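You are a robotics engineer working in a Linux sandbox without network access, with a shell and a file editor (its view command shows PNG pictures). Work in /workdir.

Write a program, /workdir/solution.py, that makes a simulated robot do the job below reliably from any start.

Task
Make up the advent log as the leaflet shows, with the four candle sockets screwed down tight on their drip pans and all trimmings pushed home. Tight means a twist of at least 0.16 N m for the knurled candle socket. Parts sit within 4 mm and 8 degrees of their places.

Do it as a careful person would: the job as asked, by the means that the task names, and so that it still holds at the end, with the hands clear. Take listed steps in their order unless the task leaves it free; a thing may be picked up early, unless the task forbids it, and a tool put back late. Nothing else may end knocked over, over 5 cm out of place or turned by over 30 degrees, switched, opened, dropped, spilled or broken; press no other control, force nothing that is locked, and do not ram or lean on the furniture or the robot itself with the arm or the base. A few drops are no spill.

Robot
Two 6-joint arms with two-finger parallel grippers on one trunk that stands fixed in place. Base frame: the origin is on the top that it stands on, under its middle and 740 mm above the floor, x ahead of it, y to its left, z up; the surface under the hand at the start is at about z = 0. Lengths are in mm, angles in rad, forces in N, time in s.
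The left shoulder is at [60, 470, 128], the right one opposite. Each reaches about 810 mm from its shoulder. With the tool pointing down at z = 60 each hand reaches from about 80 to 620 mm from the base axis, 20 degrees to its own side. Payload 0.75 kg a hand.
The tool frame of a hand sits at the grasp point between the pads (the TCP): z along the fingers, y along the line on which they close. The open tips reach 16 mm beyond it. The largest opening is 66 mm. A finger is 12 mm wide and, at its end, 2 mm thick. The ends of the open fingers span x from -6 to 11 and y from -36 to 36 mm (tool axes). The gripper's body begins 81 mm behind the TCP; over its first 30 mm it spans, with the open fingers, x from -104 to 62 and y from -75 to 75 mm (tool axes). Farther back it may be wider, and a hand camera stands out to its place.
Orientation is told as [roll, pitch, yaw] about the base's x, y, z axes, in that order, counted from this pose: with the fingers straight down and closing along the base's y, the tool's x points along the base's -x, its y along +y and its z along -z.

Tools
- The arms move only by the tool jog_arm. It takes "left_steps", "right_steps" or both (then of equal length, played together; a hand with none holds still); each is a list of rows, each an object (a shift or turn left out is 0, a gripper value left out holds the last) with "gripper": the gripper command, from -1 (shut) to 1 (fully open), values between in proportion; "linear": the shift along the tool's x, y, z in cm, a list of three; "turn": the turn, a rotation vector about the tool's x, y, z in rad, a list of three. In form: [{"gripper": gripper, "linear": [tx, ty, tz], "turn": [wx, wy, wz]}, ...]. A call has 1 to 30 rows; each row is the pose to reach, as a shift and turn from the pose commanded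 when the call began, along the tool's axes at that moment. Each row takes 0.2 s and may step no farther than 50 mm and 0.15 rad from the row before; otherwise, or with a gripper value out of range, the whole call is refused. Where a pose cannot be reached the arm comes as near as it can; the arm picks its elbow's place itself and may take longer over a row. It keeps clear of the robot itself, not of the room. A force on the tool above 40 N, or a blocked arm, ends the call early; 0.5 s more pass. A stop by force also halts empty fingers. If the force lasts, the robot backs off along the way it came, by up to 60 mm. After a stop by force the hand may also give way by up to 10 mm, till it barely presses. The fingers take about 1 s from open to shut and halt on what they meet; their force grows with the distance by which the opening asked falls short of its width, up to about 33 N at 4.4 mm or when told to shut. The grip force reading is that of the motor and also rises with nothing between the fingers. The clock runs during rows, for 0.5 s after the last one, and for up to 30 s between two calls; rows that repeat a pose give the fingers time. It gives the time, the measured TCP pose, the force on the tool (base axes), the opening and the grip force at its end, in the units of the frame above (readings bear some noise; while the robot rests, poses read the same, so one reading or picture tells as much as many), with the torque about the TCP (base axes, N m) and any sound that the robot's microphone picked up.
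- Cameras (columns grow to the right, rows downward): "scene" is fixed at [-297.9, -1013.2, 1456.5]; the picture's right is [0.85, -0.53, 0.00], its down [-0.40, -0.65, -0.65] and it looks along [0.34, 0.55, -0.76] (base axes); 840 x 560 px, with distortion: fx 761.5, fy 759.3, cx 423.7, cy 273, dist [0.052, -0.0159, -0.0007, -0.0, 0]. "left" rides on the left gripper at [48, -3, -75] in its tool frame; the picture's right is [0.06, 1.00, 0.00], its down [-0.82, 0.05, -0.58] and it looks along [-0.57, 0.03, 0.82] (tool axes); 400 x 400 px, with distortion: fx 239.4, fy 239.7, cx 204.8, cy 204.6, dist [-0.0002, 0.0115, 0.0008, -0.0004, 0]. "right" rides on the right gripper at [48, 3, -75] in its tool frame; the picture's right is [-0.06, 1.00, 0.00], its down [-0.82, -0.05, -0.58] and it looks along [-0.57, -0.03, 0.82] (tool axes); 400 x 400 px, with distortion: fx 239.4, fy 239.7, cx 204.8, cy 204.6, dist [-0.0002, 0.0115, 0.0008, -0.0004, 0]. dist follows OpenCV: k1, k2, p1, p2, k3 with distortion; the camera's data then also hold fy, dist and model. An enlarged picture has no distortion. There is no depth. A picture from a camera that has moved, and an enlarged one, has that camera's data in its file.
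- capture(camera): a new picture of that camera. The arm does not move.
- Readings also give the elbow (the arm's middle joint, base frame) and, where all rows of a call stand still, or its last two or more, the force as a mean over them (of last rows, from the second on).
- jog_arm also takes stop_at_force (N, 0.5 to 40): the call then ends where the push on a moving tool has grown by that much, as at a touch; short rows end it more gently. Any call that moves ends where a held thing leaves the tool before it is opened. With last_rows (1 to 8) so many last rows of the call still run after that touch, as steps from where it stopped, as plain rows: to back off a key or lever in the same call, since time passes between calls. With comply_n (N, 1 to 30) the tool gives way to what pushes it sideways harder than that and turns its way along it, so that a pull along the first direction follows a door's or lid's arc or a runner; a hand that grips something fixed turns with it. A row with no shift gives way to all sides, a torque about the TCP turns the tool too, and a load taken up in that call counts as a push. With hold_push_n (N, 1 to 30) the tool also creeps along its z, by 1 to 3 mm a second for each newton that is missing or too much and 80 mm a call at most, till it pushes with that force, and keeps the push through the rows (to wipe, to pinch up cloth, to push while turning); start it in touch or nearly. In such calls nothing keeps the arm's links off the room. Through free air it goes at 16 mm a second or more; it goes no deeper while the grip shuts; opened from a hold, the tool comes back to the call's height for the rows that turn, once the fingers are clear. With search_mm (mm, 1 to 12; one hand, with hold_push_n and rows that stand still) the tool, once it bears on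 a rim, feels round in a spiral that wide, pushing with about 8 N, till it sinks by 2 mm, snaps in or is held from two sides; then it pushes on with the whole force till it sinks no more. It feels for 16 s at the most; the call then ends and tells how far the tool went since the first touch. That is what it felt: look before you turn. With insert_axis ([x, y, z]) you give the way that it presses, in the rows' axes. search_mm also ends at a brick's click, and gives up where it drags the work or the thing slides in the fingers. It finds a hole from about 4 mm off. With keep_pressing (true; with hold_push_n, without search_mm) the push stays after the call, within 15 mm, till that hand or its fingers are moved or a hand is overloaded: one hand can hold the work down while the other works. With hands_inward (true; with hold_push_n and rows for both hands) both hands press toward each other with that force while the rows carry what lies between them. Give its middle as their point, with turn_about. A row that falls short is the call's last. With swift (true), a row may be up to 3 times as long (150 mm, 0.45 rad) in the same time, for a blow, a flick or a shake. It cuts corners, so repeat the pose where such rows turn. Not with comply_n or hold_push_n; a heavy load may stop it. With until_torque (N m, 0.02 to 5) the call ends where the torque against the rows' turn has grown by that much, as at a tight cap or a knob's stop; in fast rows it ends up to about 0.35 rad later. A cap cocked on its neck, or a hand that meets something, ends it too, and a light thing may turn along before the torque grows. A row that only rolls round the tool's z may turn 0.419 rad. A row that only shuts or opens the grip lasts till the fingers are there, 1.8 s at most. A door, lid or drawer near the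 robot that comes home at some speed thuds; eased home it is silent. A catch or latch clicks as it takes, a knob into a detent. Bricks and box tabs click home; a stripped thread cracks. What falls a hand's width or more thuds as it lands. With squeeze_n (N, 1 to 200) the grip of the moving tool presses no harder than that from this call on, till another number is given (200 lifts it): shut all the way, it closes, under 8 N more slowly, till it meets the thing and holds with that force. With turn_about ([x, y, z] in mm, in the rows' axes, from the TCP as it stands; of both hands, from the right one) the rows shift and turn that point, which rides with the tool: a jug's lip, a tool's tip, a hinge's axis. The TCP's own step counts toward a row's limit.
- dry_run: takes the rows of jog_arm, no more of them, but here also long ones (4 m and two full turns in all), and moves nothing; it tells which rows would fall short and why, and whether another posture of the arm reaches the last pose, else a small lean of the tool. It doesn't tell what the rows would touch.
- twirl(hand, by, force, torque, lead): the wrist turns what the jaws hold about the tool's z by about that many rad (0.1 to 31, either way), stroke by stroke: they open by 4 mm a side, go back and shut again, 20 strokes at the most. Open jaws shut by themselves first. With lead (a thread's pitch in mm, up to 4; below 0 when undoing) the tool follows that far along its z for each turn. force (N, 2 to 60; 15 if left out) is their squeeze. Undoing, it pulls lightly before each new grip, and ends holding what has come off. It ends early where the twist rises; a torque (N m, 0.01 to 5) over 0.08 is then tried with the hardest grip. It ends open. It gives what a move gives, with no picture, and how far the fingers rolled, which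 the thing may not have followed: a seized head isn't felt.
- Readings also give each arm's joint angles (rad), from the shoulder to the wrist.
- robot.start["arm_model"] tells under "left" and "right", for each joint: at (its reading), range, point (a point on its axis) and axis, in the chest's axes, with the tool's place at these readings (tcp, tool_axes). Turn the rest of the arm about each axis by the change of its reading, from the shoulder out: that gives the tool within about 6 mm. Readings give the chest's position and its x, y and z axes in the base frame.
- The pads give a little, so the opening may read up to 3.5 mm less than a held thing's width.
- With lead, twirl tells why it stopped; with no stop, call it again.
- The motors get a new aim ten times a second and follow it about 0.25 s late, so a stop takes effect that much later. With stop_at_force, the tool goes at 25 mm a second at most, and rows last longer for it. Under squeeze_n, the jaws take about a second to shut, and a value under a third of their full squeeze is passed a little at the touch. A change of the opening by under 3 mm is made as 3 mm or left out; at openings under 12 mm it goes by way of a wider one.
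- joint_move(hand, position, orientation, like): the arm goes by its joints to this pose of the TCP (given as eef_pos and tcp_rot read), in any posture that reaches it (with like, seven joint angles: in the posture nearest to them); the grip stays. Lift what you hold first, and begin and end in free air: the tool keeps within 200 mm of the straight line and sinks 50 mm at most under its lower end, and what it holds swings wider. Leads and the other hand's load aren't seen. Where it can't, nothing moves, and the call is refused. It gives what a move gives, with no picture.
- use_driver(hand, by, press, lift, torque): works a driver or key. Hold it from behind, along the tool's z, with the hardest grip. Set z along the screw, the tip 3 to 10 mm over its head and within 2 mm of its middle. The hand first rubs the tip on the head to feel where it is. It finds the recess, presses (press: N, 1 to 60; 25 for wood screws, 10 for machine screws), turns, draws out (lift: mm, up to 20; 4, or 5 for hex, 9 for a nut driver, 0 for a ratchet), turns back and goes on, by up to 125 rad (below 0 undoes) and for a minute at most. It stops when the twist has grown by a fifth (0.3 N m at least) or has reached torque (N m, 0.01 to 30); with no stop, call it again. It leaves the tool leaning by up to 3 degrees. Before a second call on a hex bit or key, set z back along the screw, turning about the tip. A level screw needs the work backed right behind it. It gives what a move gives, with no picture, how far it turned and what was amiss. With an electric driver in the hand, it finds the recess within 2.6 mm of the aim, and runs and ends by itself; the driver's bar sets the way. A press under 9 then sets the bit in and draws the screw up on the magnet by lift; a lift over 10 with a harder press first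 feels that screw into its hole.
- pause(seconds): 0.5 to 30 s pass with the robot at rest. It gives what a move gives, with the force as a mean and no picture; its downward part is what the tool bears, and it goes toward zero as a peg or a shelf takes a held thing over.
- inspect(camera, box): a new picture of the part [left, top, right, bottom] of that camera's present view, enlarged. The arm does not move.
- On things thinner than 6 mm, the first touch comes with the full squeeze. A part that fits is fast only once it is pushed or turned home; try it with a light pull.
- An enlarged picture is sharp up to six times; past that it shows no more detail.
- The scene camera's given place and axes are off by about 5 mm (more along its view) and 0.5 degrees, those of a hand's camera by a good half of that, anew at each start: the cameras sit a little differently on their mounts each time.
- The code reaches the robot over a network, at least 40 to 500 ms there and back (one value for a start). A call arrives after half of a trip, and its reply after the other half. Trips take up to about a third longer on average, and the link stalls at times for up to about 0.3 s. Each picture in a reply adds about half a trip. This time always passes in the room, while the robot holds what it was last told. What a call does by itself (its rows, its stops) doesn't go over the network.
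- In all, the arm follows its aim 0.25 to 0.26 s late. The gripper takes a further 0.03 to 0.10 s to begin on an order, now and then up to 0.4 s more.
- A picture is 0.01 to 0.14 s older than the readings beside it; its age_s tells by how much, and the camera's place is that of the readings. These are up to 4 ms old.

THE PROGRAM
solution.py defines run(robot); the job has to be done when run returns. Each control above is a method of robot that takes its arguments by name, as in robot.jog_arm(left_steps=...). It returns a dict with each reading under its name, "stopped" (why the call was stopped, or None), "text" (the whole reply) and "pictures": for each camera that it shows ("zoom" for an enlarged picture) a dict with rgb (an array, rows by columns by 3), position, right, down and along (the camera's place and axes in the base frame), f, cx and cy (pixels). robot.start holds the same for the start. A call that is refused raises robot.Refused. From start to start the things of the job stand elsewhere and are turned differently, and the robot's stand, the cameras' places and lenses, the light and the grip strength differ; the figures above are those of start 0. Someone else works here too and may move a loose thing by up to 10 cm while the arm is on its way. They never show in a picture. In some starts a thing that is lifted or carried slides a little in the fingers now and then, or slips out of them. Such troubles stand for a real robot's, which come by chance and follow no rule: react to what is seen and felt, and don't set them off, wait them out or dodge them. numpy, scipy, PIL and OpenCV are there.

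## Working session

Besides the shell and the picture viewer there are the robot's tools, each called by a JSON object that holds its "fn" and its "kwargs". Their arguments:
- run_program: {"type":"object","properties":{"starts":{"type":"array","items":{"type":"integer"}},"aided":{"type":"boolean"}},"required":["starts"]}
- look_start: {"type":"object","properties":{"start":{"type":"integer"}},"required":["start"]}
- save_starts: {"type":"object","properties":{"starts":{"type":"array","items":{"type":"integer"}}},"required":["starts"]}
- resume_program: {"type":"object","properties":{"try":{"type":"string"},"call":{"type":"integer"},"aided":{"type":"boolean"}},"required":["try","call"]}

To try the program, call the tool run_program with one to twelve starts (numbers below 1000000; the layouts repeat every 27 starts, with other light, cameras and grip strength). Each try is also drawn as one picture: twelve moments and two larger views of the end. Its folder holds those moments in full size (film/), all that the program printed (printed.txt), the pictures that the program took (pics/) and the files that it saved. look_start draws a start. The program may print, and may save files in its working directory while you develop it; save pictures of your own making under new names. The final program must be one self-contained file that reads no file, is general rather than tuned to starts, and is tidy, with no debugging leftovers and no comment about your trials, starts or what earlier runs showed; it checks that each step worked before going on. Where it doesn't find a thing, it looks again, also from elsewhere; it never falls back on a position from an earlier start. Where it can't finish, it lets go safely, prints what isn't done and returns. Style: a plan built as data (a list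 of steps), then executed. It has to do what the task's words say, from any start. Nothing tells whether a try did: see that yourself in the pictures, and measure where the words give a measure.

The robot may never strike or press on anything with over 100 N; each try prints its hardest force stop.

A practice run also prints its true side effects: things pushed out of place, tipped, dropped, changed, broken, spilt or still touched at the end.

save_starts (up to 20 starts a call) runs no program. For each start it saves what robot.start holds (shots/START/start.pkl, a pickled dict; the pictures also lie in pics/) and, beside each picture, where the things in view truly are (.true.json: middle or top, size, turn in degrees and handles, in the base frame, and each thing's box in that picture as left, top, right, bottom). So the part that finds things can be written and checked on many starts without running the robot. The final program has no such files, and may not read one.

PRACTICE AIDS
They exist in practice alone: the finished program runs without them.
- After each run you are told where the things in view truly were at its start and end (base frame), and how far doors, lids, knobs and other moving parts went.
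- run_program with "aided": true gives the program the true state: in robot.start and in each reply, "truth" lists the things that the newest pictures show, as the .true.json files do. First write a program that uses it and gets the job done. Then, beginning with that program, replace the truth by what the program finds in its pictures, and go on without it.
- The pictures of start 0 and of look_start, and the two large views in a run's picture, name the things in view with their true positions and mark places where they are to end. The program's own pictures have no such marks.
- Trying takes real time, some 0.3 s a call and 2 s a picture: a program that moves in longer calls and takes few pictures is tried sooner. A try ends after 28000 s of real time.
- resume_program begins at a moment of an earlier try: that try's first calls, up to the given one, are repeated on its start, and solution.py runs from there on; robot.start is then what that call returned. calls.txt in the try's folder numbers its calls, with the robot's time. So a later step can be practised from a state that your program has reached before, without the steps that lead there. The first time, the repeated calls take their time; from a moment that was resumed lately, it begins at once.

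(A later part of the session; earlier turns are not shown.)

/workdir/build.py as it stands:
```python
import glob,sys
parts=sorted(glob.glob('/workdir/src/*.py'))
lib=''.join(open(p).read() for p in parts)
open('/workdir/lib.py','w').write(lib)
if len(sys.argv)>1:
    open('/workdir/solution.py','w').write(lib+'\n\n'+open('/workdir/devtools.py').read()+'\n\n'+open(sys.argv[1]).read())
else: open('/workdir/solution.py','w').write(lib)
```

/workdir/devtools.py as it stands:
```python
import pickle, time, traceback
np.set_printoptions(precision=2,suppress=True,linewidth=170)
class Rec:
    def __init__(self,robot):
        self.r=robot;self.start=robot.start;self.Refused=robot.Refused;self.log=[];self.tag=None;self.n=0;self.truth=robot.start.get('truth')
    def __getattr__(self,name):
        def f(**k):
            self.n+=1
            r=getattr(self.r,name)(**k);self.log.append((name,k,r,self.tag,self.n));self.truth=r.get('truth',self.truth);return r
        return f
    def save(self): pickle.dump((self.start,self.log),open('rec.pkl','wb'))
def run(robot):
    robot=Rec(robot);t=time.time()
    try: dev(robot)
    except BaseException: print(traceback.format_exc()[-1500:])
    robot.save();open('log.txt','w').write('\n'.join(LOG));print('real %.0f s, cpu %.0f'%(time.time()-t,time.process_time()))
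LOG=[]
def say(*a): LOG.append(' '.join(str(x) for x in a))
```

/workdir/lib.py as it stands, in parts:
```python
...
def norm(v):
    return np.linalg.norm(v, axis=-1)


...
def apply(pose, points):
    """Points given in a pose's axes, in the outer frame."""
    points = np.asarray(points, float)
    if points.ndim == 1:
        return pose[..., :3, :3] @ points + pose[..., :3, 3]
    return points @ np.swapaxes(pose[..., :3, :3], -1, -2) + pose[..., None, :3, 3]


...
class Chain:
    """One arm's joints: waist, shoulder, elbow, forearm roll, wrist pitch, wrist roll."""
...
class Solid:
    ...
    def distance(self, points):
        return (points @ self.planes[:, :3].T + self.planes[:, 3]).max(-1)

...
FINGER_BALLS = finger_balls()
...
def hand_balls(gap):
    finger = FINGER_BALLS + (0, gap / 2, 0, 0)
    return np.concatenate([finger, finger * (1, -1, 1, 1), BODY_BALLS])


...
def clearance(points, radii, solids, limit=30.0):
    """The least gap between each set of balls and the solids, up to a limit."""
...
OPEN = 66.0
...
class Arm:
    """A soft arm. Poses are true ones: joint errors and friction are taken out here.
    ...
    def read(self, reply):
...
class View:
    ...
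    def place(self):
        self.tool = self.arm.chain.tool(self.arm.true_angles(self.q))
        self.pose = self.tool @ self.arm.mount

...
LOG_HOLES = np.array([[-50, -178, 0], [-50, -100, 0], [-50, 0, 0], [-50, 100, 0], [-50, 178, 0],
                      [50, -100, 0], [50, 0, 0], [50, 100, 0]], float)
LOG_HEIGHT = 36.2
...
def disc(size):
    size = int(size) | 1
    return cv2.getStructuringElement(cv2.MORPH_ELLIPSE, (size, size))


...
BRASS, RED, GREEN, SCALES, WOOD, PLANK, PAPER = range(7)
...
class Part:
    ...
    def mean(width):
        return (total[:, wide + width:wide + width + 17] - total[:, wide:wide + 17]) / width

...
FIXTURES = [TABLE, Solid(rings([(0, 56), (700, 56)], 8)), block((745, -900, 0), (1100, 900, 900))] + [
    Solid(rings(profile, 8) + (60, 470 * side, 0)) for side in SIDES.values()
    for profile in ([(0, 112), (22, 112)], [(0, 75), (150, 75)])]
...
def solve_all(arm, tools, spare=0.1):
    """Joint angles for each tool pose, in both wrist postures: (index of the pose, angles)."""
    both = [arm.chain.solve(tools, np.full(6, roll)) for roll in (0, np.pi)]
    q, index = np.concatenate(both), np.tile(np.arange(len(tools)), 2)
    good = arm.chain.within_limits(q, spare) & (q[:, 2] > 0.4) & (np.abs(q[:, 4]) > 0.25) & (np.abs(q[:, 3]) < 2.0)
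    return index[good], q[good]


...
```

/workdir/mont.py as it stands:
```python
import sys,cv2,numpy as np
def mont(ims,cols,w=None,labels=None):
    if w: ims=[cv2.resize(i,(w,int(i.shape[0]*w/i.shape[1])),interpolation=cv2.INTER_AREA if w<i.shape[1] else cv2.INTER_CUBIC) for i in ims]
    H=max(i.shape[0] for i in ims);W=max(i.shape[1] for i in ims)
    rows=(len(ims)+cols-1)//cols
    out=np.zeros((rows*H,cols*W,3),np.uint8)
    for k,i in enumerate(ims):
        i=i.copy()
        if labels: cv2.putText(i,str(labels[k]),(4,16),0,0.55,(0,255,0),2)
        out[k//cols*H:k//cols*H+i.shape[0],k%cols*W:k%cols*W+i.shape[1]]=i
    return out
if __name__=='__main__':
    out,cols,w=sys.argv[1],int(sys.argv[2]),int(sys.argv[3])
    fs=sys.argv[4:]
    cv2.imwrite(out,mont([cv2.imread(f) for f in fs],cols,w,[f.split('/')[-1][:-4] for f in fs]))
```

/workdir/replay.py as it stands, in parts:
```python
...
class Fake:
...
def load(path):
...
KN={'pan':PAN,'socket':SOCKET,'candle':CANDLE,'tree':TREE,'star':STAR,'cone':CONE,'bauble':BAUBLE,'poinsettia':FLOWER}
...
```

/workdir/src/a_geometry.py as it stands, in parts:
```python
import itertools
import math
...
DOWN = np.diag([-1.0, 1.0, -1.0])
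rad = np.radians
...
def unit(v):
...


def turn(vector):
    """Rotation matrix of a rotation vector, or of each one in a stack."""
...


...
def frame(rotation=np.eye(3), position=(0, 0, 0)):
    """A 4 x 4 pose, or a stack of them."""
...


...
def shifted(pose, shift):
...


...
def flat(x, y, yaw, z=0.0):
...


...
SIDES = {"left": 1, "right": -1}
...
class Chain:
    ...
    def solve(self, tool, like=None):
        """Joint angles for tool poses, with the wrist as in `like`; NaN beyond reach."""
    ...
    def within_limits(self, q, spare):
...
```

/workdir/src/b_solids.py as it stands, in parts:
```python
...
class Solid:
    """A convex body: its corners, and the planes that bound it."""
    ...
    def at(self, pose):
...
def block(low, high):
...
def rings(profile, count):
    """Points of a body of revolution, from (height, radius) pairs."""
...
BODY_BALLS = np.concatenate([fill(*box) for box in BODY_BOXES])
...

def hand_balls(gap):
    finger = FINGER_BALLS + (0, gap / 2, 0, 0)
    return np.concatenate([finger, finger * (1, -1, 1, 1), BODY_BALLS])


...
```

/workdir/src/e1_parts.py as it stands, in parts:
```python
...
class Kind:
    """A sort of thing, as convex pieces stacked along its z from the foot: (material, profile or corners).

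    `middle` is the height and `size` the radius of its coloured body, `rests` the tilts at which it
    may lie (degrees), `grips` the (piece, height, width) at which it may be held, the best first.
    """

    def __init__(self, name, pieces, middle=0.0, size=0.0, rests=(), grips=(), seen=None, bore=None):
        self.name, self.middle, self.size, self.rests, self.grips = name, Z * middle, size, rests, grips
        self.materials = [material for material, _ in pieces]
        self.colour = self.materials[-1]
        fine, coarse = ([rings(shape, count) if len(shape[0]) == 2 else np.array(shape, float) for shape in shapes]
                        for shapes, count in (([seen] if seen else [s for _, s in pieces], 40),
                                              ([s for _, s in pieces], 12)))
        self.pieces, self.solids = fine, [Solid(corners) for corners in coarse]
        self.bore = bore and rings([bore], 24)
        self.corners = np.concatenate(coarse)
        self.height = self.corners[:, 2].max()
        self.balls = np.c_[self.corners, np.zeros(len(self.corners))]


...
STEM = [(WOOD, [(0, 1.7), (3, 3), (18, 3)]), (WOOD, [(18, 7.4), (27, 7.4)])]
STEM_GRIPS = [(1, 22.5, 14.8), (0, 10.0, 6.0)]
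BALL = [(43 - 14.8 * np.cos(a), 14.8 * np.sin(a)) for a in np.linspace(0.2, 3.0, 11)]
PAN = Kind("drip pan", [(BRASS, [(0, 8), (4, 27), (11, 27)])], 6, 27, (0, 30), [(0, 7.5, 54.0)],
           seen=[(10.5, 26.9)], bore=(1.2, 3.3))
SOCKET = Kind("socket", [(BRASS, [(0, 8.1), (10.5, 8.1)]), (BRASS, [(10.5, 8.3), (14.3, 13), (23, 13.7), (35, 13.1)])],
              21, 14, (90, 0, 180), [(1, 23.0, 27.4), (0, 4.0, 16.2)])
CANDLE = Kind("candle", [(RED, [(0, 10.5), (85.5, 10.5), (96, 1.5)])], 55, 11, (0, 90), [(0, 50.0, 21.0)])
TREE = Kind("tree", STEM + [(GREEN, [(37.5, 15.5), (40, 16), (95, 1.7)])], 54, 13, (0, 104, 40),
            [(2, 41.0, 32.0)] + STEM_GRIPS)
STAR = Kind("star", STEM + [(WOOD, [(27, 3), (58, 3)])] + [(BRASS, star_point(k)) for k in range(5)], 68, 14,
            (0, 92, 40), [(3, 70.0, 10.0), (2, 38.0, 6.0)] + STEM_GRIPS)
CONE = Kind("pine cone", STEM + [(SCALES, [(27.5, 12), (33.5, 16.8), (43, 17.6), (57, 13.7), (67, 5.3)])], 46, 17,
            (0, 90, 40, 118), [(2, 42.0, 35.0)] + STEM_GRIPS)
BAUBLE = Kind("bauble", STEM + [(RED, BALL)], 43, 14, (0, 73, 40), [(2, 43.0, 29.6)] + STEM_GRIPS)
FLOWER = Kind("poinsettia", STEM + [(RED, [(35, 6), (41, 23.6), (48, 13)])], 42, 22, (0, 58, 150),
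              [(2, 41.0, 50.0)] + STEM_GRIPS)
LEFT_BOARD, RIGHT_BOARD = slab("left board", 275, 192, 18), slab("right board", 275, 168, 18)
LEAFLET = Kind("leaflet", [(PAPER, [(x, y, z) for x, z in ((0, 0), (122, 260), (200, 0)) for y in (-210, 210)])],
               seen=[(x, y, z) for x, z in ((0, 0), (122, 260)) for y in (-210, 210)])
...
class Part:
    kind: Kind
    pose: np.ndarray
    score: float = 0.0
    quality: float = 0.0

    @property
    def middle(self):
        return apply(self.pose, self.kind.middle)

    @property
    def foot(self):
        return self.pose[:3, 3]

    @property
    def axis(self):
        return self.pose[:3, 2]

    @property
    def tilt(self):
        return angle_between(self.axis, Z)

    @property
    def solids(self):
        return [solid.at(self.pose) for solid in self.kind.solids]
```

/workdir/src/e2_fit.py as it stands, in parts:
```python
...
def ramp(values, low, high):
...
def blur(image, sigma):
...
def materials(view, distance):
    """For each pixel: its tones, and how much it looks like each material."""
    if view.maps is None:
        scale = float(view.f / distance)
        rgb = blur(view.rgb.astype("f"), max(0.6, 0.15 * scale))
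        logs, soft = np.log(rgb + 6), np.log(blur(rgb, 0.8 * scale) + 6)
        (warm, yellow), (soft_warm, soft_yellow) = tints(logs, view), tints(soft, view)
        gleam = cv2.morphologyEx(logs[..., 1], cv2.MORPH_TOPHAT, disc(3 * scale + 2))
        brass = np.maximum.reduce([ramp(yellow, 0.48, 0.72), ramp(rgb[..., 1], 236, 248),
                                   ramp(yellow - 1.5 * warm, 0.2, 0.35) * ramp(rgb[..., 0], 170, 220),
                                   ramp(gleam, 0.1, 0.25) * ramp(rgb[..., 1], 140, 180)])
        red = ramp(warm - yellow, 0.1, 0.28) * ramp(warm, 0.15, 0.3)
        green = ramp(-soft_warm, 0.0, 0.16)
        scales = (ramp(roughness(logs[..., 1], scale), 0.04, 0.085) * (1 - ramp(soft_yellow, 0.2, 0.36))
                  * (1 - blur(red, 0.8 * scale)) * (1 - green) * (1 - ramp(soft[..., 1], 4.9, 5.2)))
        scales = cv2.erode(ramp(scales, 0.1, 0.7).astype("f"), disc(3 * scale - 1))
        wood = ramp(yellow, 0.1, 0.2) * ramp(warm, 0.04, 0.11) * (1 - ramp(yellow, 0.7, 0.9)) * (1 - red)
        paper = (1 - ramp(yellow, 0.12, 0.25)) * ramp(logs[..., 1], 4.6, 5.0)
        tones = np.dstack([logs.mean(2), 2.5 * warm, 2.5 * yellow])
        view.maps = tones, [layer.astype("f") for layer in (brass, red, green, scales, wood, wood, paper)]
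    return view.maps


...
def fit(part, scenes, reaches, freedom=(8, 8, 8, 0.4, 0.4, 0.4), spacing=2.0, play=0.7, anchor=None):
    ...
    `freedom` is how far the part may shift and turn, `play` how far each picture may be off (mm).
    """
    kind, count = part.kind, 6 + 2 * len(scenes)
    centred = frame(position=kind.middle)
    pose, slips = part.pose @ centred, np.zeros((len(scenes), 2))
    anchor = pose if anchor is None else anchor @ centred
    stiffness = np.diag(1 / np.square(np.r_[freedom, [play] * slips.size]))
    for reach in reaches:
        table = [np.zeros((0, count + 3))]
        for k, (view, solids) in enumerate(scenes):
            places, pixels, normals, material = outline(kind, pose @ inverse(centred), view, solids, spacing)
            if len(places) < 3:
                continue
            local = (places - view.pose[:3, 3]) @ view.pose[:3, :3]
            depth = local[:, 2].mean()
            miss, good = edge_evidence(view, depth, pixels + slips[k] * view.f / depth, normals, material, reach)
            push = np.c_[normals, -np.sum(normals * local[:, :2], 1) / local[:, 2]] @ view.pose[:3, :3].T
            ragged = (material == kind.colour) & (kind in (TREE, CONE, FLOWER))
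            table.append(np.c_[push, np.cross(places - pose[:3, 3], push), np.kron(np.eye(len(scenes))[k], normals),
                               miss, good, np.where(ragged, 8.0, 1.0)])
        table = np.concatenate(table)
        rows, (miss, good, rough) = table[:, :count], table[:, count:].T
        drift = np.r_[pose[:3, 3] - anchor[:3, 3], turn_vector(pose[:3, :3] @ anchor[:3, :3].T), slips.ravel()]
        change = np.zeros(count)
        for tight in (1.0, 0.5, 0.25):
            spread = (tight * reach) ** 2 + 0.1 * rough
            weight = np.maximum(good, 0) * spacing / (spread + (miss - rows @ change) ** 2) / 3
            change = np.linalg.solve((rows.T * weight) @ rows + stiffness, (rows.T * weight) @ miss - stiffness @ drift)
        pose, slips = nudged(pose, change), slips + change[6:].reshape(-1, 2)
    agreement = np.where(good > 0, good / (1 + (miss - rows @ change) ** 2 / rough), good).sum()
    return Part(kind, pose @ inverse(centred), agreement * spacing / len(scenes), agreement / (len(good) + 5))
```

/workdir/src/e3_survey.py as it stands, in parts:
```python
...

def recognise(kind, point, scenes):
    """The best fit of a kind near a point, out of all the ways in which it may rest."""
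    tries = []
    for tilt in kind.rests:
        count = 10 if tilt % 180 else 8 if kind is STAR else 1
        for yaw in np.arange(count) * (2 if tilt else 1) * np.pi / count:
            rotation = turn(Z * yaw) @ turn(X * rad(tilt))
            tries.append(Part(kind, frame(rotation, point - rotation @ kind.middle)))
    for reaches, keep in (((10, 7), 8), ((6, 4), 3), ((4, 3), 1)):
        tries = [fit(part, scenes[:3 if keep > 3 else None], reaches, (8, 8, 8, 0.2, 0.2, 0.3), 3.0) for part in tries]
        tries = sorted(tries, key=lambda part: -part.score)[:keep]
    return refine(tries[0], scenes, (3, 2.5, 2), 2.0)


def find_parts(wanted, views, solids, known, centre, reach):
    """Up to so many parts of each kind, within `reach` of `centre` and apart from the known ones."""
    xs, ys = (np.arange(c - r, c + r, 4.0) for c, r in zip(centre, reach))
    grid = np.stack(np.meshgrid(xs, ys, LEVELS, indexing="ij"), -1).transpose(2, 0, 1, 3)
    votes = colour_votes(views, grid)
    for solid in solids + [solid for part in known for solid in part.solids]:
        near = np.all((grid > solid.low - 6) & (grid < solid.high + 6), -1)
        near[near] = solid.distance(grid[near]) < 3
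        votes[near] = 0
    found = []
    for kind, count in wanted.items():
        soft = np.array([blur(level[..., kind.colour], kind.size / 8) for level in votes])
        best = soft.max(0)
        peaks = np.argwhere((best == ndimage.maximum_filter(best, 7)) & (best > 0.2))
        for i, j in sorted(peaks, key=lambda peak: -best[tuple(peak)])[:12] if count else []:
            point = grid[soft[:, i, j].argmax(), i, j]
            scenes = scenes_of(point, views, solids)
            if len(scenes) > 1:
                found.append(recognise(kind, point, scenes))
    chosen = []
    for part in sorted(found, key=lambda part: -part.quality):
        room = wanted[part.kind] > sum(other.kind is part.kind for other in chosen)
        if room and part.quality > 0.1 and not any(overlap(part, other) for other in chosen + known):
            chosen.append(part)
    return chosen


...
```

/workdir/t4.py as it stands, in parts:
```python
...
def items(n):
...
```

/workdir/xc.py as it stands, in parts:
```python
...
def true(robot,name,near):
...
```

View /workdir/v/a.png

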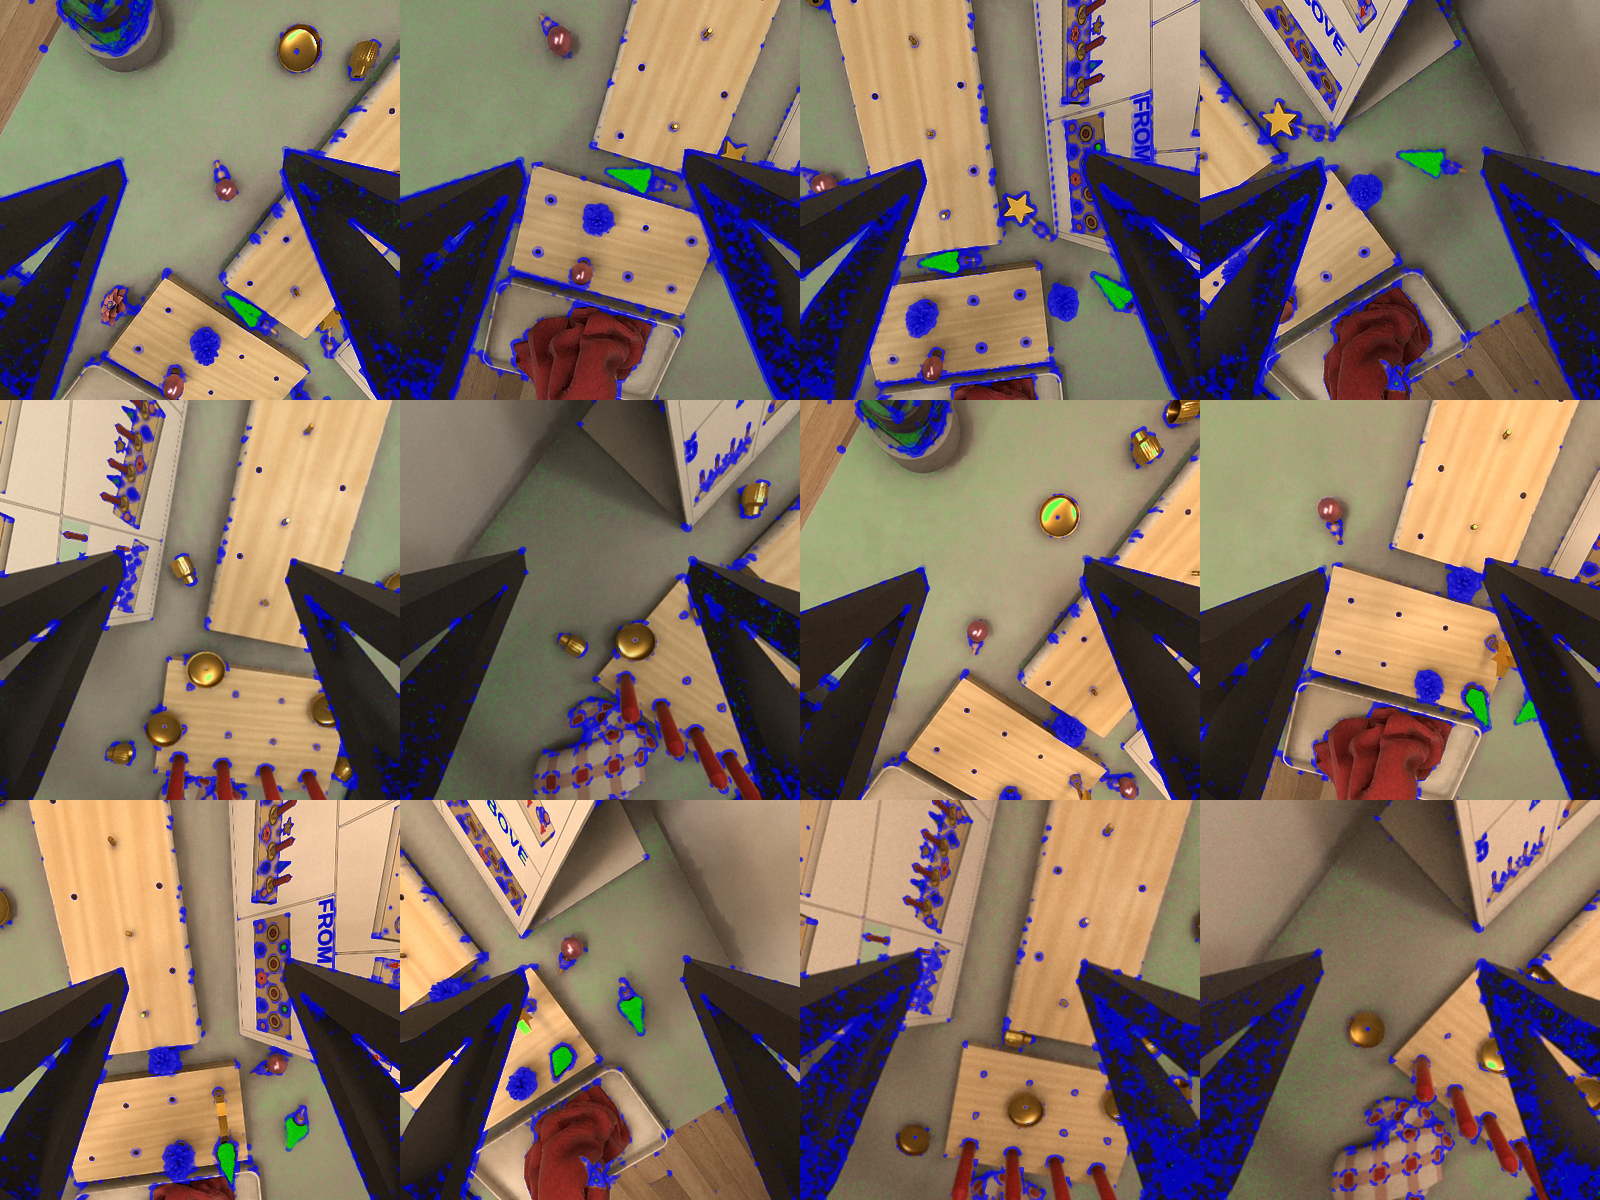

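```bash
cd /workdir && python3 - <<'E'
s=open('src/e2_fit.py').read()
s=s.replace('''        scales = cv2.erode(ramp(scales, 0.1, 0.7).astype("f"), disc(3 * scale - 1))
''','''        scales = cv2.erode(blur(ramp(scales, 0.1, 0.7).astype("f"), 0.8 * scale), disc(14 * scale))
        scales = cv2.dilate(scales, disc(11.5 * scale))
''').replace("ramp(-soft_warm, 0.0, 0.16)","ramp(-soft_warm, 0.03, 0.16)")
open('src/e2_fit.py','w').write(s)
s=open('src/e3_survey.py').read()
s=s.replace('''def recognise(kind, point, scenes):''','''def credit(part, solids):
    """The score of a fit, less for floating in the air or sinking into what bears it."""
    corners = apply(part.pose, part.kind.corners)
    gap = clearance(corners[None], 0.0, solids)[0]
    if part.tilt < 0.3:
        gap = max(gap, 0)
    return part.score - abs(part.score) * min(0.5, 0.06 * max(abs(gap) - 3, 0)) + 3.0 * (part.tilt < 0.3)


def recognise(kind, point, scenes, solids):''').replace("key=lambda part: -part.score)[:keep]","key=lambda part: -credit(part, solids))[:keep]")
s=s.replace('''                found.append(recognise(kind, point, scenes))
''','''                part = recognise(kind, point, scenes, solids)
                if norm(part.middle - point) < 30 and min(solid.distance(part.middle) for solid in solids) > 0:
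                    found.append(part)
''')
s=s.replace("(8, 8, 8, 0.2, 0.2, 0.3), 3.0)","(8, 8, 8, 0.1, 0.1, 0.3), 3.0)")
open('src/e3_survey.py','w').write(s)
E
python3 build.py;  python3 t11.py | grep -E 'runs|cone|poins'; python3 t.py | grep -E '^cone'
```

```text
runs/009_start0 3.1 20.5 s 19
   pine cone  | q0.30 d7 t0/0 | q0.26 d9 t55/0
   poinsettia  | q0.29 d3 t12/0
runs/009_start10 3.1 21.8 s 19
   pine cone  | q0.30 d3 t85/90 | q0.21 d13 t54/0
   poinsettia  | q0.40 d3 t7/0
runs/009_start19 3.7 18.8 s 20
   pine cone  | q0.39 d5 t0/0 | q0.37 d1 t0/0
   poinsettia  | q0.29 ?(176 -357 28) t18
runs/009_start20 4.1 21.5 s 20
   pine cone  | q0.25 d10 t42/0 | q0.24 d12 t59/0
   poinsettia  | q0.35 d1 t55/58
runs/009_start25 3.8 23.3 s 18
   pine cone  | q0.35 d3 t0/0 | q0.23 d8 t56/37
   poinsettia  | q0.36 d8 t25/0
cone ['38/0.26 t15/0', '44/0.33 t2/0', '71/0.36 t86/90', '46/0.31 t12/0', '49/0.37 t0/0', '55/0.40 t1/0', '44/0.30 t15/0', '50/0.37 t2/0', '42/0.31 t24/37', '46/0.34 t3/0']
```

```bash
cd /workdir && python3 - <<'E'
s=open('src/e2_fit.py').read()
s=s.replace("miss, good, np.where(ragged, 8.0, 1.0)])","miss, good, np.where(ragged, 8.0, 1.0), 0.2 * (material == WOOD)])").replace("np.zeros((0, count + 3))","np.zeros((0, count + 4))").replace("rows, (miss, good, rough) =","rows, (miss, good, rough, doubt) =")
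s=s.replace("/ rough), good).sum()","/ rough), good).sum() - doubt.sum()")
open('src/e2_fit.py','w').write(s)
s=open('src/e3_survey.py').read()
s=s.replace("norm(part.middle - point) < 30","norm((part.middle - point)[:2]) < 30")
open('src/e3_survey.py','w').write(s)
E
python3 build.py;  python3 t11.py | grep -E 'runs|cone|candle'
```

```text
runs/009_start0 3.8 22.2 s 19
   candle  | q0.50 d5 t0/0 | q0.46 d4 t0/0 | q0.38 d3 t0/0 | q0.32 d5 t0/0
   pine cone  | q0.30 d7 t0/0 | q0.22 d9 t54/0
runs/009_start10 4.3 23.1 s 19
   candle  | q0.49 d3 t0/0 | q0.49 d5 t0/0 | q0.38 d3 t0/0 | q0.36 d2 t0/0
   pine cone  | q0.26 d12 t28/0 | q0.23 d3 t85/90
runs/009_start19 3.5 19.6 s 20
   candle  | q0.48 d4 t0/0 | q0.47 d6 t0/0 | q0.40 d4 t0/0 | q0.34 d3 t0/0
   pine cone  | q0.38 d5 t0/0 | q0.33 d1 t0/0
runs/009_start20 3.7 21.7 s 20
   candle  | q0.50 d4 t0/0 | q0.43 d7 t0/0 | q0.34 d3 t0/0 | q0.33 d4 t0/0
   pine cone  | q0.28 d5 t0/0 | q0.24 d5 t0/0
runs/009_start25 3.6 20.9 s 18
   candle  | q0.45 d3 t0/0 | q0.35 d9 t0/0 | q0.35 d3 t0/0 | q0.32 d3 t0/0
   pine cone  | q0.34 d3 t0/0 | q0.29 d11 t0/37
```

```bash
cd /workdir && python3 t11.py | grep -E 'runs|socket|pan|bauble|star' | grep -A4 -E 'start(10|25)'
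```

```text
runs/009_start10 4.0 21.2 s 19
   drip pan  | q0.42 d4 t0/0 | q0.41 d4 t0/0 | q0.41 d6 t0/0
   socket  | q0.44 ?(354 324 30) t89 | q0.37 ?(243 131 10) t95 | q0.32 ?(533 259 11) t90 | q0.19 ?(539 443 8) t97
   star  | q0.23 d2 t91/92
   bauble  | q0.36 d3 t72/73 | q0.34 d3 t71/73
--
runs/009_start25 3.1 19.6 s 18
   drip pan  | q0.41 d5 t0/0 | q0.37 d4 t0/0
   socket  | q0.42 ?(428 224 12) t89 | q0.32 ?(251 208 8) t85 | q0.30 ?(238 145 13) t92 | q0.25 ?(176 263 12) t79
   star  | q0.28 d1 t0/0
   bauble  | q0.38 d2 t72/73 | q0.34 d2 t73/73
```

```bash
cd /workdir && sed -i 's/min(solid.distance(part.middle) for solid in solids) > 0/min(solid.distance(part.middle) for solid in solids) > -8/' src/e3_survey.py && python3 build.py && python3 - <<'E'
from replay import *
for path,tag,n,pose,t,sc,q in pickle.load(open('fit0.pkl','rb')):
    if t['tilt']>5 and 'name' in t: print(n,t['yaw'],t['tilt'],t['size'],'az %.0f'%np.degrees(np.arctan2(pose[1,2],pose[0,2])),[k for k in t if k not in('name','centre','size','yaw','tilt','box','foot_top_z')])
print(len(hand_balls(30)),len(FINGER_BALLS))
s=pickle.load(open('shots/0/start.pkl','rb'));c=Chain('left',s);print(np.degrees(c.low),np.degrees(c.high))
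E
```

```text
bauble -9.0 73 [30.0, 30.0, 58.0] az -99 []
bauble -104.0 73 [30.0, 30.0, 58.0] az 153 []
tree -26.0 105 [33.0, 33.0, 96.0] az 82 []
star -132.0 92 [46.0, 15.0, 92.0] az 138 []
tree 65.0 104 [33.0, 33.0, 96.0] az 18 []
bauble 63.0 73 [30.0, 30.0, 58.0] az -26 []
bauble -79.0 73 [30.0, 30.0, 58.0] az -169 []
cone 117.0 90 [37.0, 37.0, 68.0] az 25 []
tree 170.0 104 [33.0, 33.0, 96.0] az 84 []
star -172.0 92 [46.0, 15.0, 92.0] az 98 []
tree 111.0 105 [33.0, 33.0, 96.0] az 68 []
bauble 62.0 73 [30.0, 30.0, 58.0] az -28 []
bauble -144.0 41 [30.0, 30.0, 58.0] az 90 []
tree 134.0 104 [33.0, 33.0, 96.0] az 48 []
poinsettia 54.0 58 [52.0, 52.0, 49.0] az 175 []
tree -73.0 104 [33.0, 33.0, 96.0] az -177 []
star -142.0 92 [46.0, 15.0, 92.0] az 128 []
tree -146.0 105 [33.0, 33.0, 96.0] az 133 []
bauble -155.0 73 [30.0, 30.0, 58.0] az 115 []
cone -144.0 37 [37.0, 37.0, 68.0] az -42 []
bauble 116.0 73 [30.0, 30.0, 58.0] az 26 []
tree -8.0 104 [33.0, 33.0, 96.0] az -102 []
166 55
[-175. -104.    2. -175. -105. -175.] [175.  70. 178. 175. 126. 175.]
```

```bash
cd /workdir && cat > src/g_world.py <<'E'


# ------------------------------------------------------------ the work table

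STUDS = np.array([[0, y, 0] for y in (-150, -50, 50, 150)], float)
STUD_HEIGHT = 12.0
BOARD_HOLES = np.array([[x, y, 18] for x in (-102, -34, 34, 102) for y in (-40, 40)], float)
BOARD_PEGS = np.array([[x, y, 18] for x in (-102, -34, 34, 102) for y in (-62, 0)], float)
TRIMMINGS = (TREE, STAR, CONE, BAUBLE, FLOWER)
LOG = block((-76, -201, -LOG_HEIGHT), (76, 201, 0))
POST = Solid(rings([(0, 3), (STUD_HEIGHT, 3)], 6))
HOME = {PAN: (0.0, STUD_HEIGHT), SOCKET: (2.0, STUD_HEIGHT - 2.0), CANDLE: (16.0, 21.0),
        **{kind: (-18.0, 18.0) for kind in TRIMMINGS}}


@dataclass(eq=False)
class Site:
    """A place for a part: `point` is where its foot ends, `entry` how far above that it meets the mouth."""
    point: np.ndarray
    entry: float = 0.0
    tilt: float = 0.0
    final: bool = False
    yaw: float = 0.0
    cost: float = 0.0

    @property
    def mouth(self):
        return self.point + Z * self.entry


class World:
    """What is known of the things on the table."""

    def __init__(self, log):
        self.log, self.parts = log, []
        self.fixtures = {}

    def fixed(self):
        y = self.log[1, 3]
        solids = FIXTURES + [LOG.at(self.log), block((205, y - 750, 0), (525, y - 424, 32)),
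                             block((235, y - 720, 0), (490, y - 445, 80)), block((285, y + 460, 0), (490, y + 700, 55))]
        if not self.fixtures:
            return solids + [block((180, y + 220, 0), (540, y + 460, 110)), block((180, y - 440, 0), (540, y - 200, 105)),
                             Solid([(x, y + side, z) for side in (-250, 250)
                                    for x, z in ((490, 0), (745, 0), (610, 275), (745, 275))])]
        return solids + [part.solids[0] for part in self.fixtures.values()]

    def solids(self, *without):
        posts = [*apply(self.log, STUDS)]
        if self.fixtures:
            posts += [*apply(self.fixtures[LEFT_BOARD].pose, BOARD_PEGS)]
        return (self.fixed() + [POST.at(frame(position=point)) for point in posts]
                + [solid for part in self.parts if part not in without for solid in part.solids])

    def holes(self):
        """The mouths of all the holes that take a trimming, each with how deep it may go to stand there."""
        board = apply(self.fixtures[RIGHT_BOARD].pose, BOARD_HOLES)
        return [(mouth, 11.0) for mouth in apply(self.log, LOG_HOLES)] + [(mouth, 11.5) for mouth in board]

    def home(self, kind, x, y):
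        height, entry = HOME[kind]
        return Site(apply(self.log, (x, y, height)), entry, final=True,
                    yaw=math.atan2(self.log[1, 1], self.log[0, 1]))

    def stands(self, part, goal):
        """Free places where a part can be put down to be taken anew."""
        kind, y = part.kind, self.log[1, 3]
        table = [np.array([x, y + dy, 0.0]) for x in (160, 200, 240) for dy in range(-160, 161, 40)]
        ledge = [apply(self.log, (-54, dy, 0)) for dy in (-125, -75, -25, 25, 75, 125)]
        sites = []
        if kind in TRIMMINGS:
            sites += [Site(mouth - Z * depth, depth) for mouth, depth in self.holes()]
        elif kind is PAN:
            sites += [Site(point) for point in table]
        else:
            sites += [Site(point, cost=0.8 * (kind is CANDLE)) for point in ledge + table]
        if kind is CANDLE:
            sites += [Site(other.foot + Z * 19, 16.0) for other in self.parts if other.kind is SOCKET and other.home]
        if kind is not PAN and part.tilt > 0.3:
            sites += [Site(point, tilt=rad(kind.rests[kind is not SOCKET]), cost=0.3) for point in table]
        bodies = [solid for other in self.parts if other is not part for solid in other.solids]
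        free = []
        for site in sites:
            reach = max(kind.middle[2], 30) + 15 if site.tilt else norm(kind.corners[:, :2]).max() + 5
            column = site.mouth + np.outer([12, 30, 50], Z) + Z * 6 * (site.entry > 0)
            here = norm((part.foot - site.point)[:2]) < 8 or (site.tilt and norm((part.middle - site.point)[:2]) < 30)
            if not here and clearance(column[None], reach, bodies + ([] if site.entry else []))[0] > -6 * (kind is CANDLE and site.entry > 0):
                free.append(site)
        return free
E
cat > src/h_grasp.py <<'E'


# ----------------------------------------------------------------- grasping

FINGER_MIDDLE = 3.0
SPINS = frame(turn(np.outer(np.arange(32) * np.pi / 16, Z)))
BACK_OFF = 60.0


@dataclass
class Grasps:
    """Ways to hold one kind of part: tool poses in its axes, with their widths, pitches and costs."""
    tools: np.ndarray
    widths: np.ndarray
    pitches: np.ndarray
    costs: np.ndarray
    best: np.ndarray


@functools.cache
def grasps_of(kind):
    rows = []
    for rank, (height, width) in enumerate(kind.grips):
        across = turn(Z * np.pi / 2 * (kind is STAR and rank > 0))
        for pitch, (depth, cost) in itertools.product(rad(np.arange(-112.5, 113, 7.5)), ((3, 0), (7.5, 0.1), (11, 0.25))):
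            tool = frame(across @ turn(Y * pitch) @ DOWN, Z * height) @ frame(position=(-FINGER_MIDDLE, 0, -depth))
            shut, wide = hand_balls(width + 3), hand_balls(width + 6)
            way = tool @ frame(position=np.outer((-10, -20, -35), Z))
            if min(clearance(apply(tool, shut[:, :3])[None], shut[:, 3], kind.solids)[0],
                   clearance(apply(way, wide[:, :3]), wide[:, 3], kind.solids).min()) > 0:
                rows.append((tool, width, pitch, cost + 0.35 * abs(pitch) + (0.0, 0.6, 1.0, 1.2)[rank], rank == 0))
    return Grasps(*map(np.array, zip(*rows)))


def resting_poses(part):
    """A part's pose, and those that look the same."""
    if part.kind is STAR:
        return part.pose @ SPINS[::16]
    level = unit(np.cross(Z, part.axis)) if part.tilt > 0.02 else unit(np.cross(part.axis, X))
    return frame(np.stack([np.cross(level, part.axis), level, part.axis], 1), part.foot) @ SPINS


def site_poses(kind, site):
    if site.tilt:
        poses = frame(turn(Y * site.tilt)) @ frame(turn(Z * np.pi / 2 * (kind is STAR))) @ SPINS[::16]
        poses = shifted(poses, -apply(poses[0], kind.middle) * (1, 1, 0) + Z * (1 - apply(poses[0], kind.corners)[:, 2].min()))
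        return shifted((SPINS[::2, None] @ poses).reshape(-1, 4, 4), site.point)
    return frame(turn(Z * site.yaw), site.point) @ SPINS[::16 if site.final and kind is STAR else 1]


def awkwardness(q):
    """The cost of a posture: stretched, near a singular wrist or near the limits."""
    return (1.5 * ramp(q[:, 2], 1.0, 0.4) ** 2 + 0.6 * ramp(np.abs(q[:, 4]), 0.7, 0.25) + 0.15 * np.abs(q[:, 3])
            + 0.02 * np.abs(q[:, 5]))


@dataclass
class Stance:
    """An arm at a part: the cost, the joint angles, the part's pose and how wide the fingers open."""
    cost: float
    q: np.ndarray
    pose: np.ndarray
    opening: float


def stances(arm, kind, poses, allowed, solids):
    """For each allowed grasp that the arm can take on one of the poses, the best stance."""
    grasps = grasps_of(kind)
    k, j = (index.ravel() for index in np.meshgrid(np.arange(len(poses)), np.flatnonzero(allowed)))
    tools = poses[k] @ grasps.tools[j]
    steep = np.flatnonzero((tools[:, 2, 2] < 0.02) & (np.abs(tools[:, 2, 1]) < 0.65))
    index, q = solve_all(arm, tools[steep], 0.12)
    index = steep[index]
    back = frame(position=-Z * BACK_OFF)
    for way in (tools @ back, shifted(tools, Z * 70)):
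        far = arm.chain.solve(way[index], q)
        good = arm.chain.within_limits(far, 0.08) & (far[:, 2] > 0.35) & (np.abs(far - q).max(1) < 0.9)
        index, q = index[good], q[good]
    tools, k, j = tools[index], k[index], j[index]
    solids = [solid for solid in solids if solid.distance(poses[0, :3, 3]) < 260]
    cost = awkwardness(q) + 0.25 * (1 + tools[:, 2, 2]) + 0.8 * np.abs(tools[:, 2, 1])

    def room(chosen, gaps, moved):
        points = apply(moved, hand_balls(0)[:, :3])
        points += moved[:, None, :3, 1] * FINGER_SIDES[:, None] * gaps[:, None, None] / 2
        return clearance(points, hand_balls(0)[:, 3], solids, 10.0) if chosen.any() else np.zeros(0)

    best = {}
    for margin, penalty in ((7.0, 0.0), (4.5, 0.25), (2.5, 0.7)):
        gaps = np.minimum(grasps.widths[j] + 2 * margin, OPEN)
        known = np.array([best[i].cost if i in best else np.inf for i in range(len(grasps.costs))])
        alive, least = cost + penalty < known[j], np.full(len(j), 10.0)
        for moved, spare in ((tools, -7), (shifted(tools, Z * 7), 0), (shifted(tools, Z * 35), 0),
                             (tools @ frame(position=-Z * 25), 0), (tools @ back, 4)):
            gap = room(alive, gaps[alive], moved[alive])
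            least[alive] = np.minimum(least[alive], np.where(gap > 0.3, 10, gap - 1) if spare < 0 else gap - spare)
            alive &= least > -1.5
        total = cost + penalty + 0.7 * (1 - least / 10) ** 2 + 0.8 * ramp(least, 3, -1.5) * 2
        for i in np.flatnonzero(alive):
            if j[i] not in best or total[i] < best[j[i]].cost:
                best[j[i]] = Stance(total[i], q[i], poses[k[i]], gaps[i])
    return best


@dataclass
class Hop:
    """One pick and place."""
    cost: float
    arm: Arm
    grasp: int
    pick: Stance
    place: Stance
    site: Site


STEEPEST = {PAN: 0.3, SOCKET: 0.01, CANDLE: 0.8}


def plan_hop(arms, world, part, goal, shunned=()):
    """The next hop on a part's best way to its goal, or None."""
    kind, solids, grasps = part.kind, world.solids(part), grasps_of(part.kind)
    everything = np.ones(len(grasps.costs), bool)
    final = grasps.best & (np.abs(grasps.pitches) < STEEPEST.get(kind, 0.55))
    starts = {arm: stances(arm, kind, resting_poses(part), everything, solids) for arm in arms}
    ends = {arm: stances(arm, kind, site_poses(kind, goal), final, solids) for arm in arms}

    def among(table):
        return np.isin(np.arange(len(everything)), list(table))

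    def join(picks, places, site):
        hops = [Hop(grasps.costs[j] + picks[arm][j].cost + places[arm][j].cost + site.cost
                    + sum(1.0 for other, used in shunned if other is arm and abs(used - j) < 4),
                    arm, j, picks[arm][j], places[arm][j], site)
                for arm in arms for j in picks[arm] if j in places[arm]]
        return min(hops, key=lambda hop: hop.cost, default=None)

    def lower(site):
        return 1.0 + site.cost + norm((site.point - goal.point)[:2]) / 500 + 2.0 * (site.tilt > 0)

    best = join(starts, ends, goal)
    least = best.cost if best else np.inf
    floor = min((grasps.costs[j] + stance.cost for arm in arms for j, stance in starts[arm].items()), default=np.inf)
    for site in sorted(world.stands(part, goal), key=lower):
        if lower(site) + floor + 0.6 >= least:
            break
        poses = site_poses(kind, site)
        first = join(starts, {arm: stances(arm, kind, poses, among(starts[arm]), solids) for arm in arms}, site)
        if first is None:
            continue
        second = None if site.tilt else join(
            {arm: stances(arm, kind, poses, among(ends[arm]), solids) for arm in arms}, ends, goal)
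        total = lower(site) - site.cost + first.cost + (second.cost if second else 2.5)
        if total < least:
            best, least = first, total
    return best
E
python3 - <<'E'
import re
s=open('/workdir/src/e1_parts.py').read()
s=s.replace('STEM_GRIPS = [(1, 22.5, 14.8), (0, 10.0, 6.0)]','STEM_GRIPS = [(22.0, 14.8), (10.0, 6.0)]')
s=re.sub(r'\((\d), (\d+\.\d), (\d+\.\d)\)',r'(\2, \3)',s)
s=s.replace("the (piece, height, width)","the (height, width)").replace("    quality: float = 0.0\n","    quality: float = 0.0\n    home: object = None\n")
open('/workdir/src/e1_parts.py','w').write(s)
s=open('/workdir/src/a_geometry.py').read()
s=s.replace("import itertools","import functools\nimport itertools");open('/workdir/src/a_geometry.py','w').write(s)
s=open('/workdir/src/b_solids.py').read()
s=s.replace('''def hand_balls(gap):''','''FINGER_SIDES = np.repeat([1, -1, 0], [len(FINGER_BALLS), len(FINGER_BALLS), len(BODY_BALLS)])


def hand_balls(gap):''').replace("8))\n\n\nFINGER_SIDES","8))\nFINGER_SIDES");open('/workdir/src/b_solids.py','w').write(s)
E
python3 build.py; cat > p1.py <<'E'
from replay import *
import json,glob,time
JOBS=[(PAN,0,y) for y in(-150,-50,50,150)]+[(SOCKET,0,y) for y in(-150,-50,50,150)]+[(TREE,50,100),(STAR,50,0),(TREE,50,-100),(BAUBLE,-50,178),(CONE,-50,100),(FLOWER,-50,0),(CONE,-50,-100),(BAUBLE,-50,-178)]+[(CANDLE,0,y) for y in(-150,-50,50,150)]
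def layout(s,rng):
    start=pickle.load(open(f'shots/{s}/start.pkl','rb'));arms=[Arm(Fake(start),n) for n in SIDES];T={}
    for f in glob.glob(f'shots/{s}/pics/*.true.json'):
        for t in json.load(open(f))['things']: T[(t['name'],tuple(t['centre']))]=t
    T=list(T.values());dy=50 if s in(4,23) else 0
    w=World(flat(378,10+dy,0,LOG_HEIGHT));C=np.array(sorted(t['centre'] for t in T if 'red advent' in t['name']));d=C[-1]-C[0];yaw=np.arctan2(d[1],d[0])
    w.fixtures={LEFT_BOARD:Part(LEFT_BOARD,flat(*C.mean(0)[:2],yaw)@flat(0,-62,0)),RIGHT_BOARD:Part(RIGHT_BOARD,flat(364,-315+dy,0)@(flat(-10,0,0) if s==2 else flat(-22,16,0) if s==13 else np.eye(4))),LEAFLET:Part(LEAFLET,flat(530,10+dy,0))}
    def add(K,c,tilt):
        best=None;S=w.solids()[1:]
        for k in range(40):
            R=turn(Z*rng.uniform(0,7))@turn(X*rad(tilt));p=Part(K,frame(R,c-R@[0,0,K.height/2]));g=min(clearance(apply(p.pose,K.corners)[None],0.,S)[0],0)
            if best is None or g>best[0]: best=g,p
        return best
    for t in T:
        K=[k for n,k in KN.items() if n in t['name']][0];w.parts.append(add(K,np.array(t['centre']),t['tilt'])[1])
    for K,n,lo,hi,z,tl in((SOCKET,4,(170,80),(560,490),14,90),(PAN,4,(170,80),(560,490),5.5,0),(BAUBLE,2,(150,-350),(270,0),11,73),(FLOWER,1,(100,-370),(210,-300),25,0),(TREE,2,(480,-380),(620,-200),14,104)):
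        while sum(p.kind is K for p in w.parts)<n:
            g,p=add(K,np.r_[rng.uniform(lo,hi),z],tl)
            if g>=0: w.parts.append(p)
    return arms,w
def choose(w,K,goal): return min((p for p in w.parts if p.kind is K and not p.home),key=lambda p:norm(p.middle-goal.point))
if __name__=='__main__':
  for s in map(int,sys.argv[1:]):
    arms,w=layout(s,np.random.default_rng(s));t0=time.time();out=[];n=0
    for K,x,y in JOBS:
        goal=w.home(K,x,y);p=choose(w,K,goal);o='%s(%d,%d t%d)'%(K.name[-4:],*p.middle[:2],np.degrees(p.tilt));bad=0
        for k in range(5):
            h=plan_hop(arms,w,p,goal);n+=1
            if not h: o+=' NONE';bad=1;break
            g=grasps_of(K);o+=' %s%d/w%d c%.1f>%s'%(h.arm.name[0],np.degrees(g.pitches[h.grasp]),g.widths[h.grasp],h.cost,'' if h.site.final else '(%d,%d,%d%s)'%(*h.site.point,' lie' if h.site.tilt else ''));p.pose=h.place.pose
            bad|=h.cost>2.2 or k>1
            if h.site.final: break
        p.pose=site_poses(K,goal)[0];p.home=goal
        if bad or len(sys.argv)==2: out.append(o)
    print(s,n,'%.0f s'%(time.time()-t0),*out,sep='\n  ' if len(sys.argv)==2 else ' | ',flush=True)
E
python3 p1.py 0
```

```text
0
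  28
  10 s
   pan(436,289 t0) l-7/w54 c0.5>(240,-70,0) r0/w54 c0.5>
   pan(262,289 t0) l14/w54 c0.7>
   pan(190,285 t0) l0/w54 c0.5>
   pan(550,419 t0) l0/w54 c0.5>
  cket(213,178 t90) l-45/w27 c0.9>(324,-115,36) r0/w27 c0.2>
  cket(545,352 t90) l-82/w27 c1.0>(324,-15,36) r0/w27 c0.2>
  cket(168,350 t90) l29/w27 c0.8>(324,35,36) l0/w27 c0.2>
  cket(202,451 t90) l-75/w27 c2.0>(324,135,36) l0/w27 c0.2>
  tree(514,-246 t105) r-82/w32 c2.4>(328,10,25) l0/w32 c0.2>
  star(602,-391 t92) r-82/w6 c1.8>(328,10,25) l-14/w10 c0.5>
  tree(703,-197 t104) NONE
  uble(255,-1 t73) l-67/w29 c0.8>(328,188,25) l0/w29 c0.2>
  cone(330,-275 t0) r29/w35 c0.6>
  ttia(205,-366 t0) r0/w50 c0.3>
  cone(398,-355 t0) r0/w35 c0.2>
  uble(406,-214 t73) NONE
  ndle(398,413 t0) l-45/w21 c0.9>
  ndle(330,413 t0) l-22/w21 c0.5>
  ndle(466,413 t0) l0/w21 c0.2>
  ndle(262,413 t0) l0/w21 c0.2>
```

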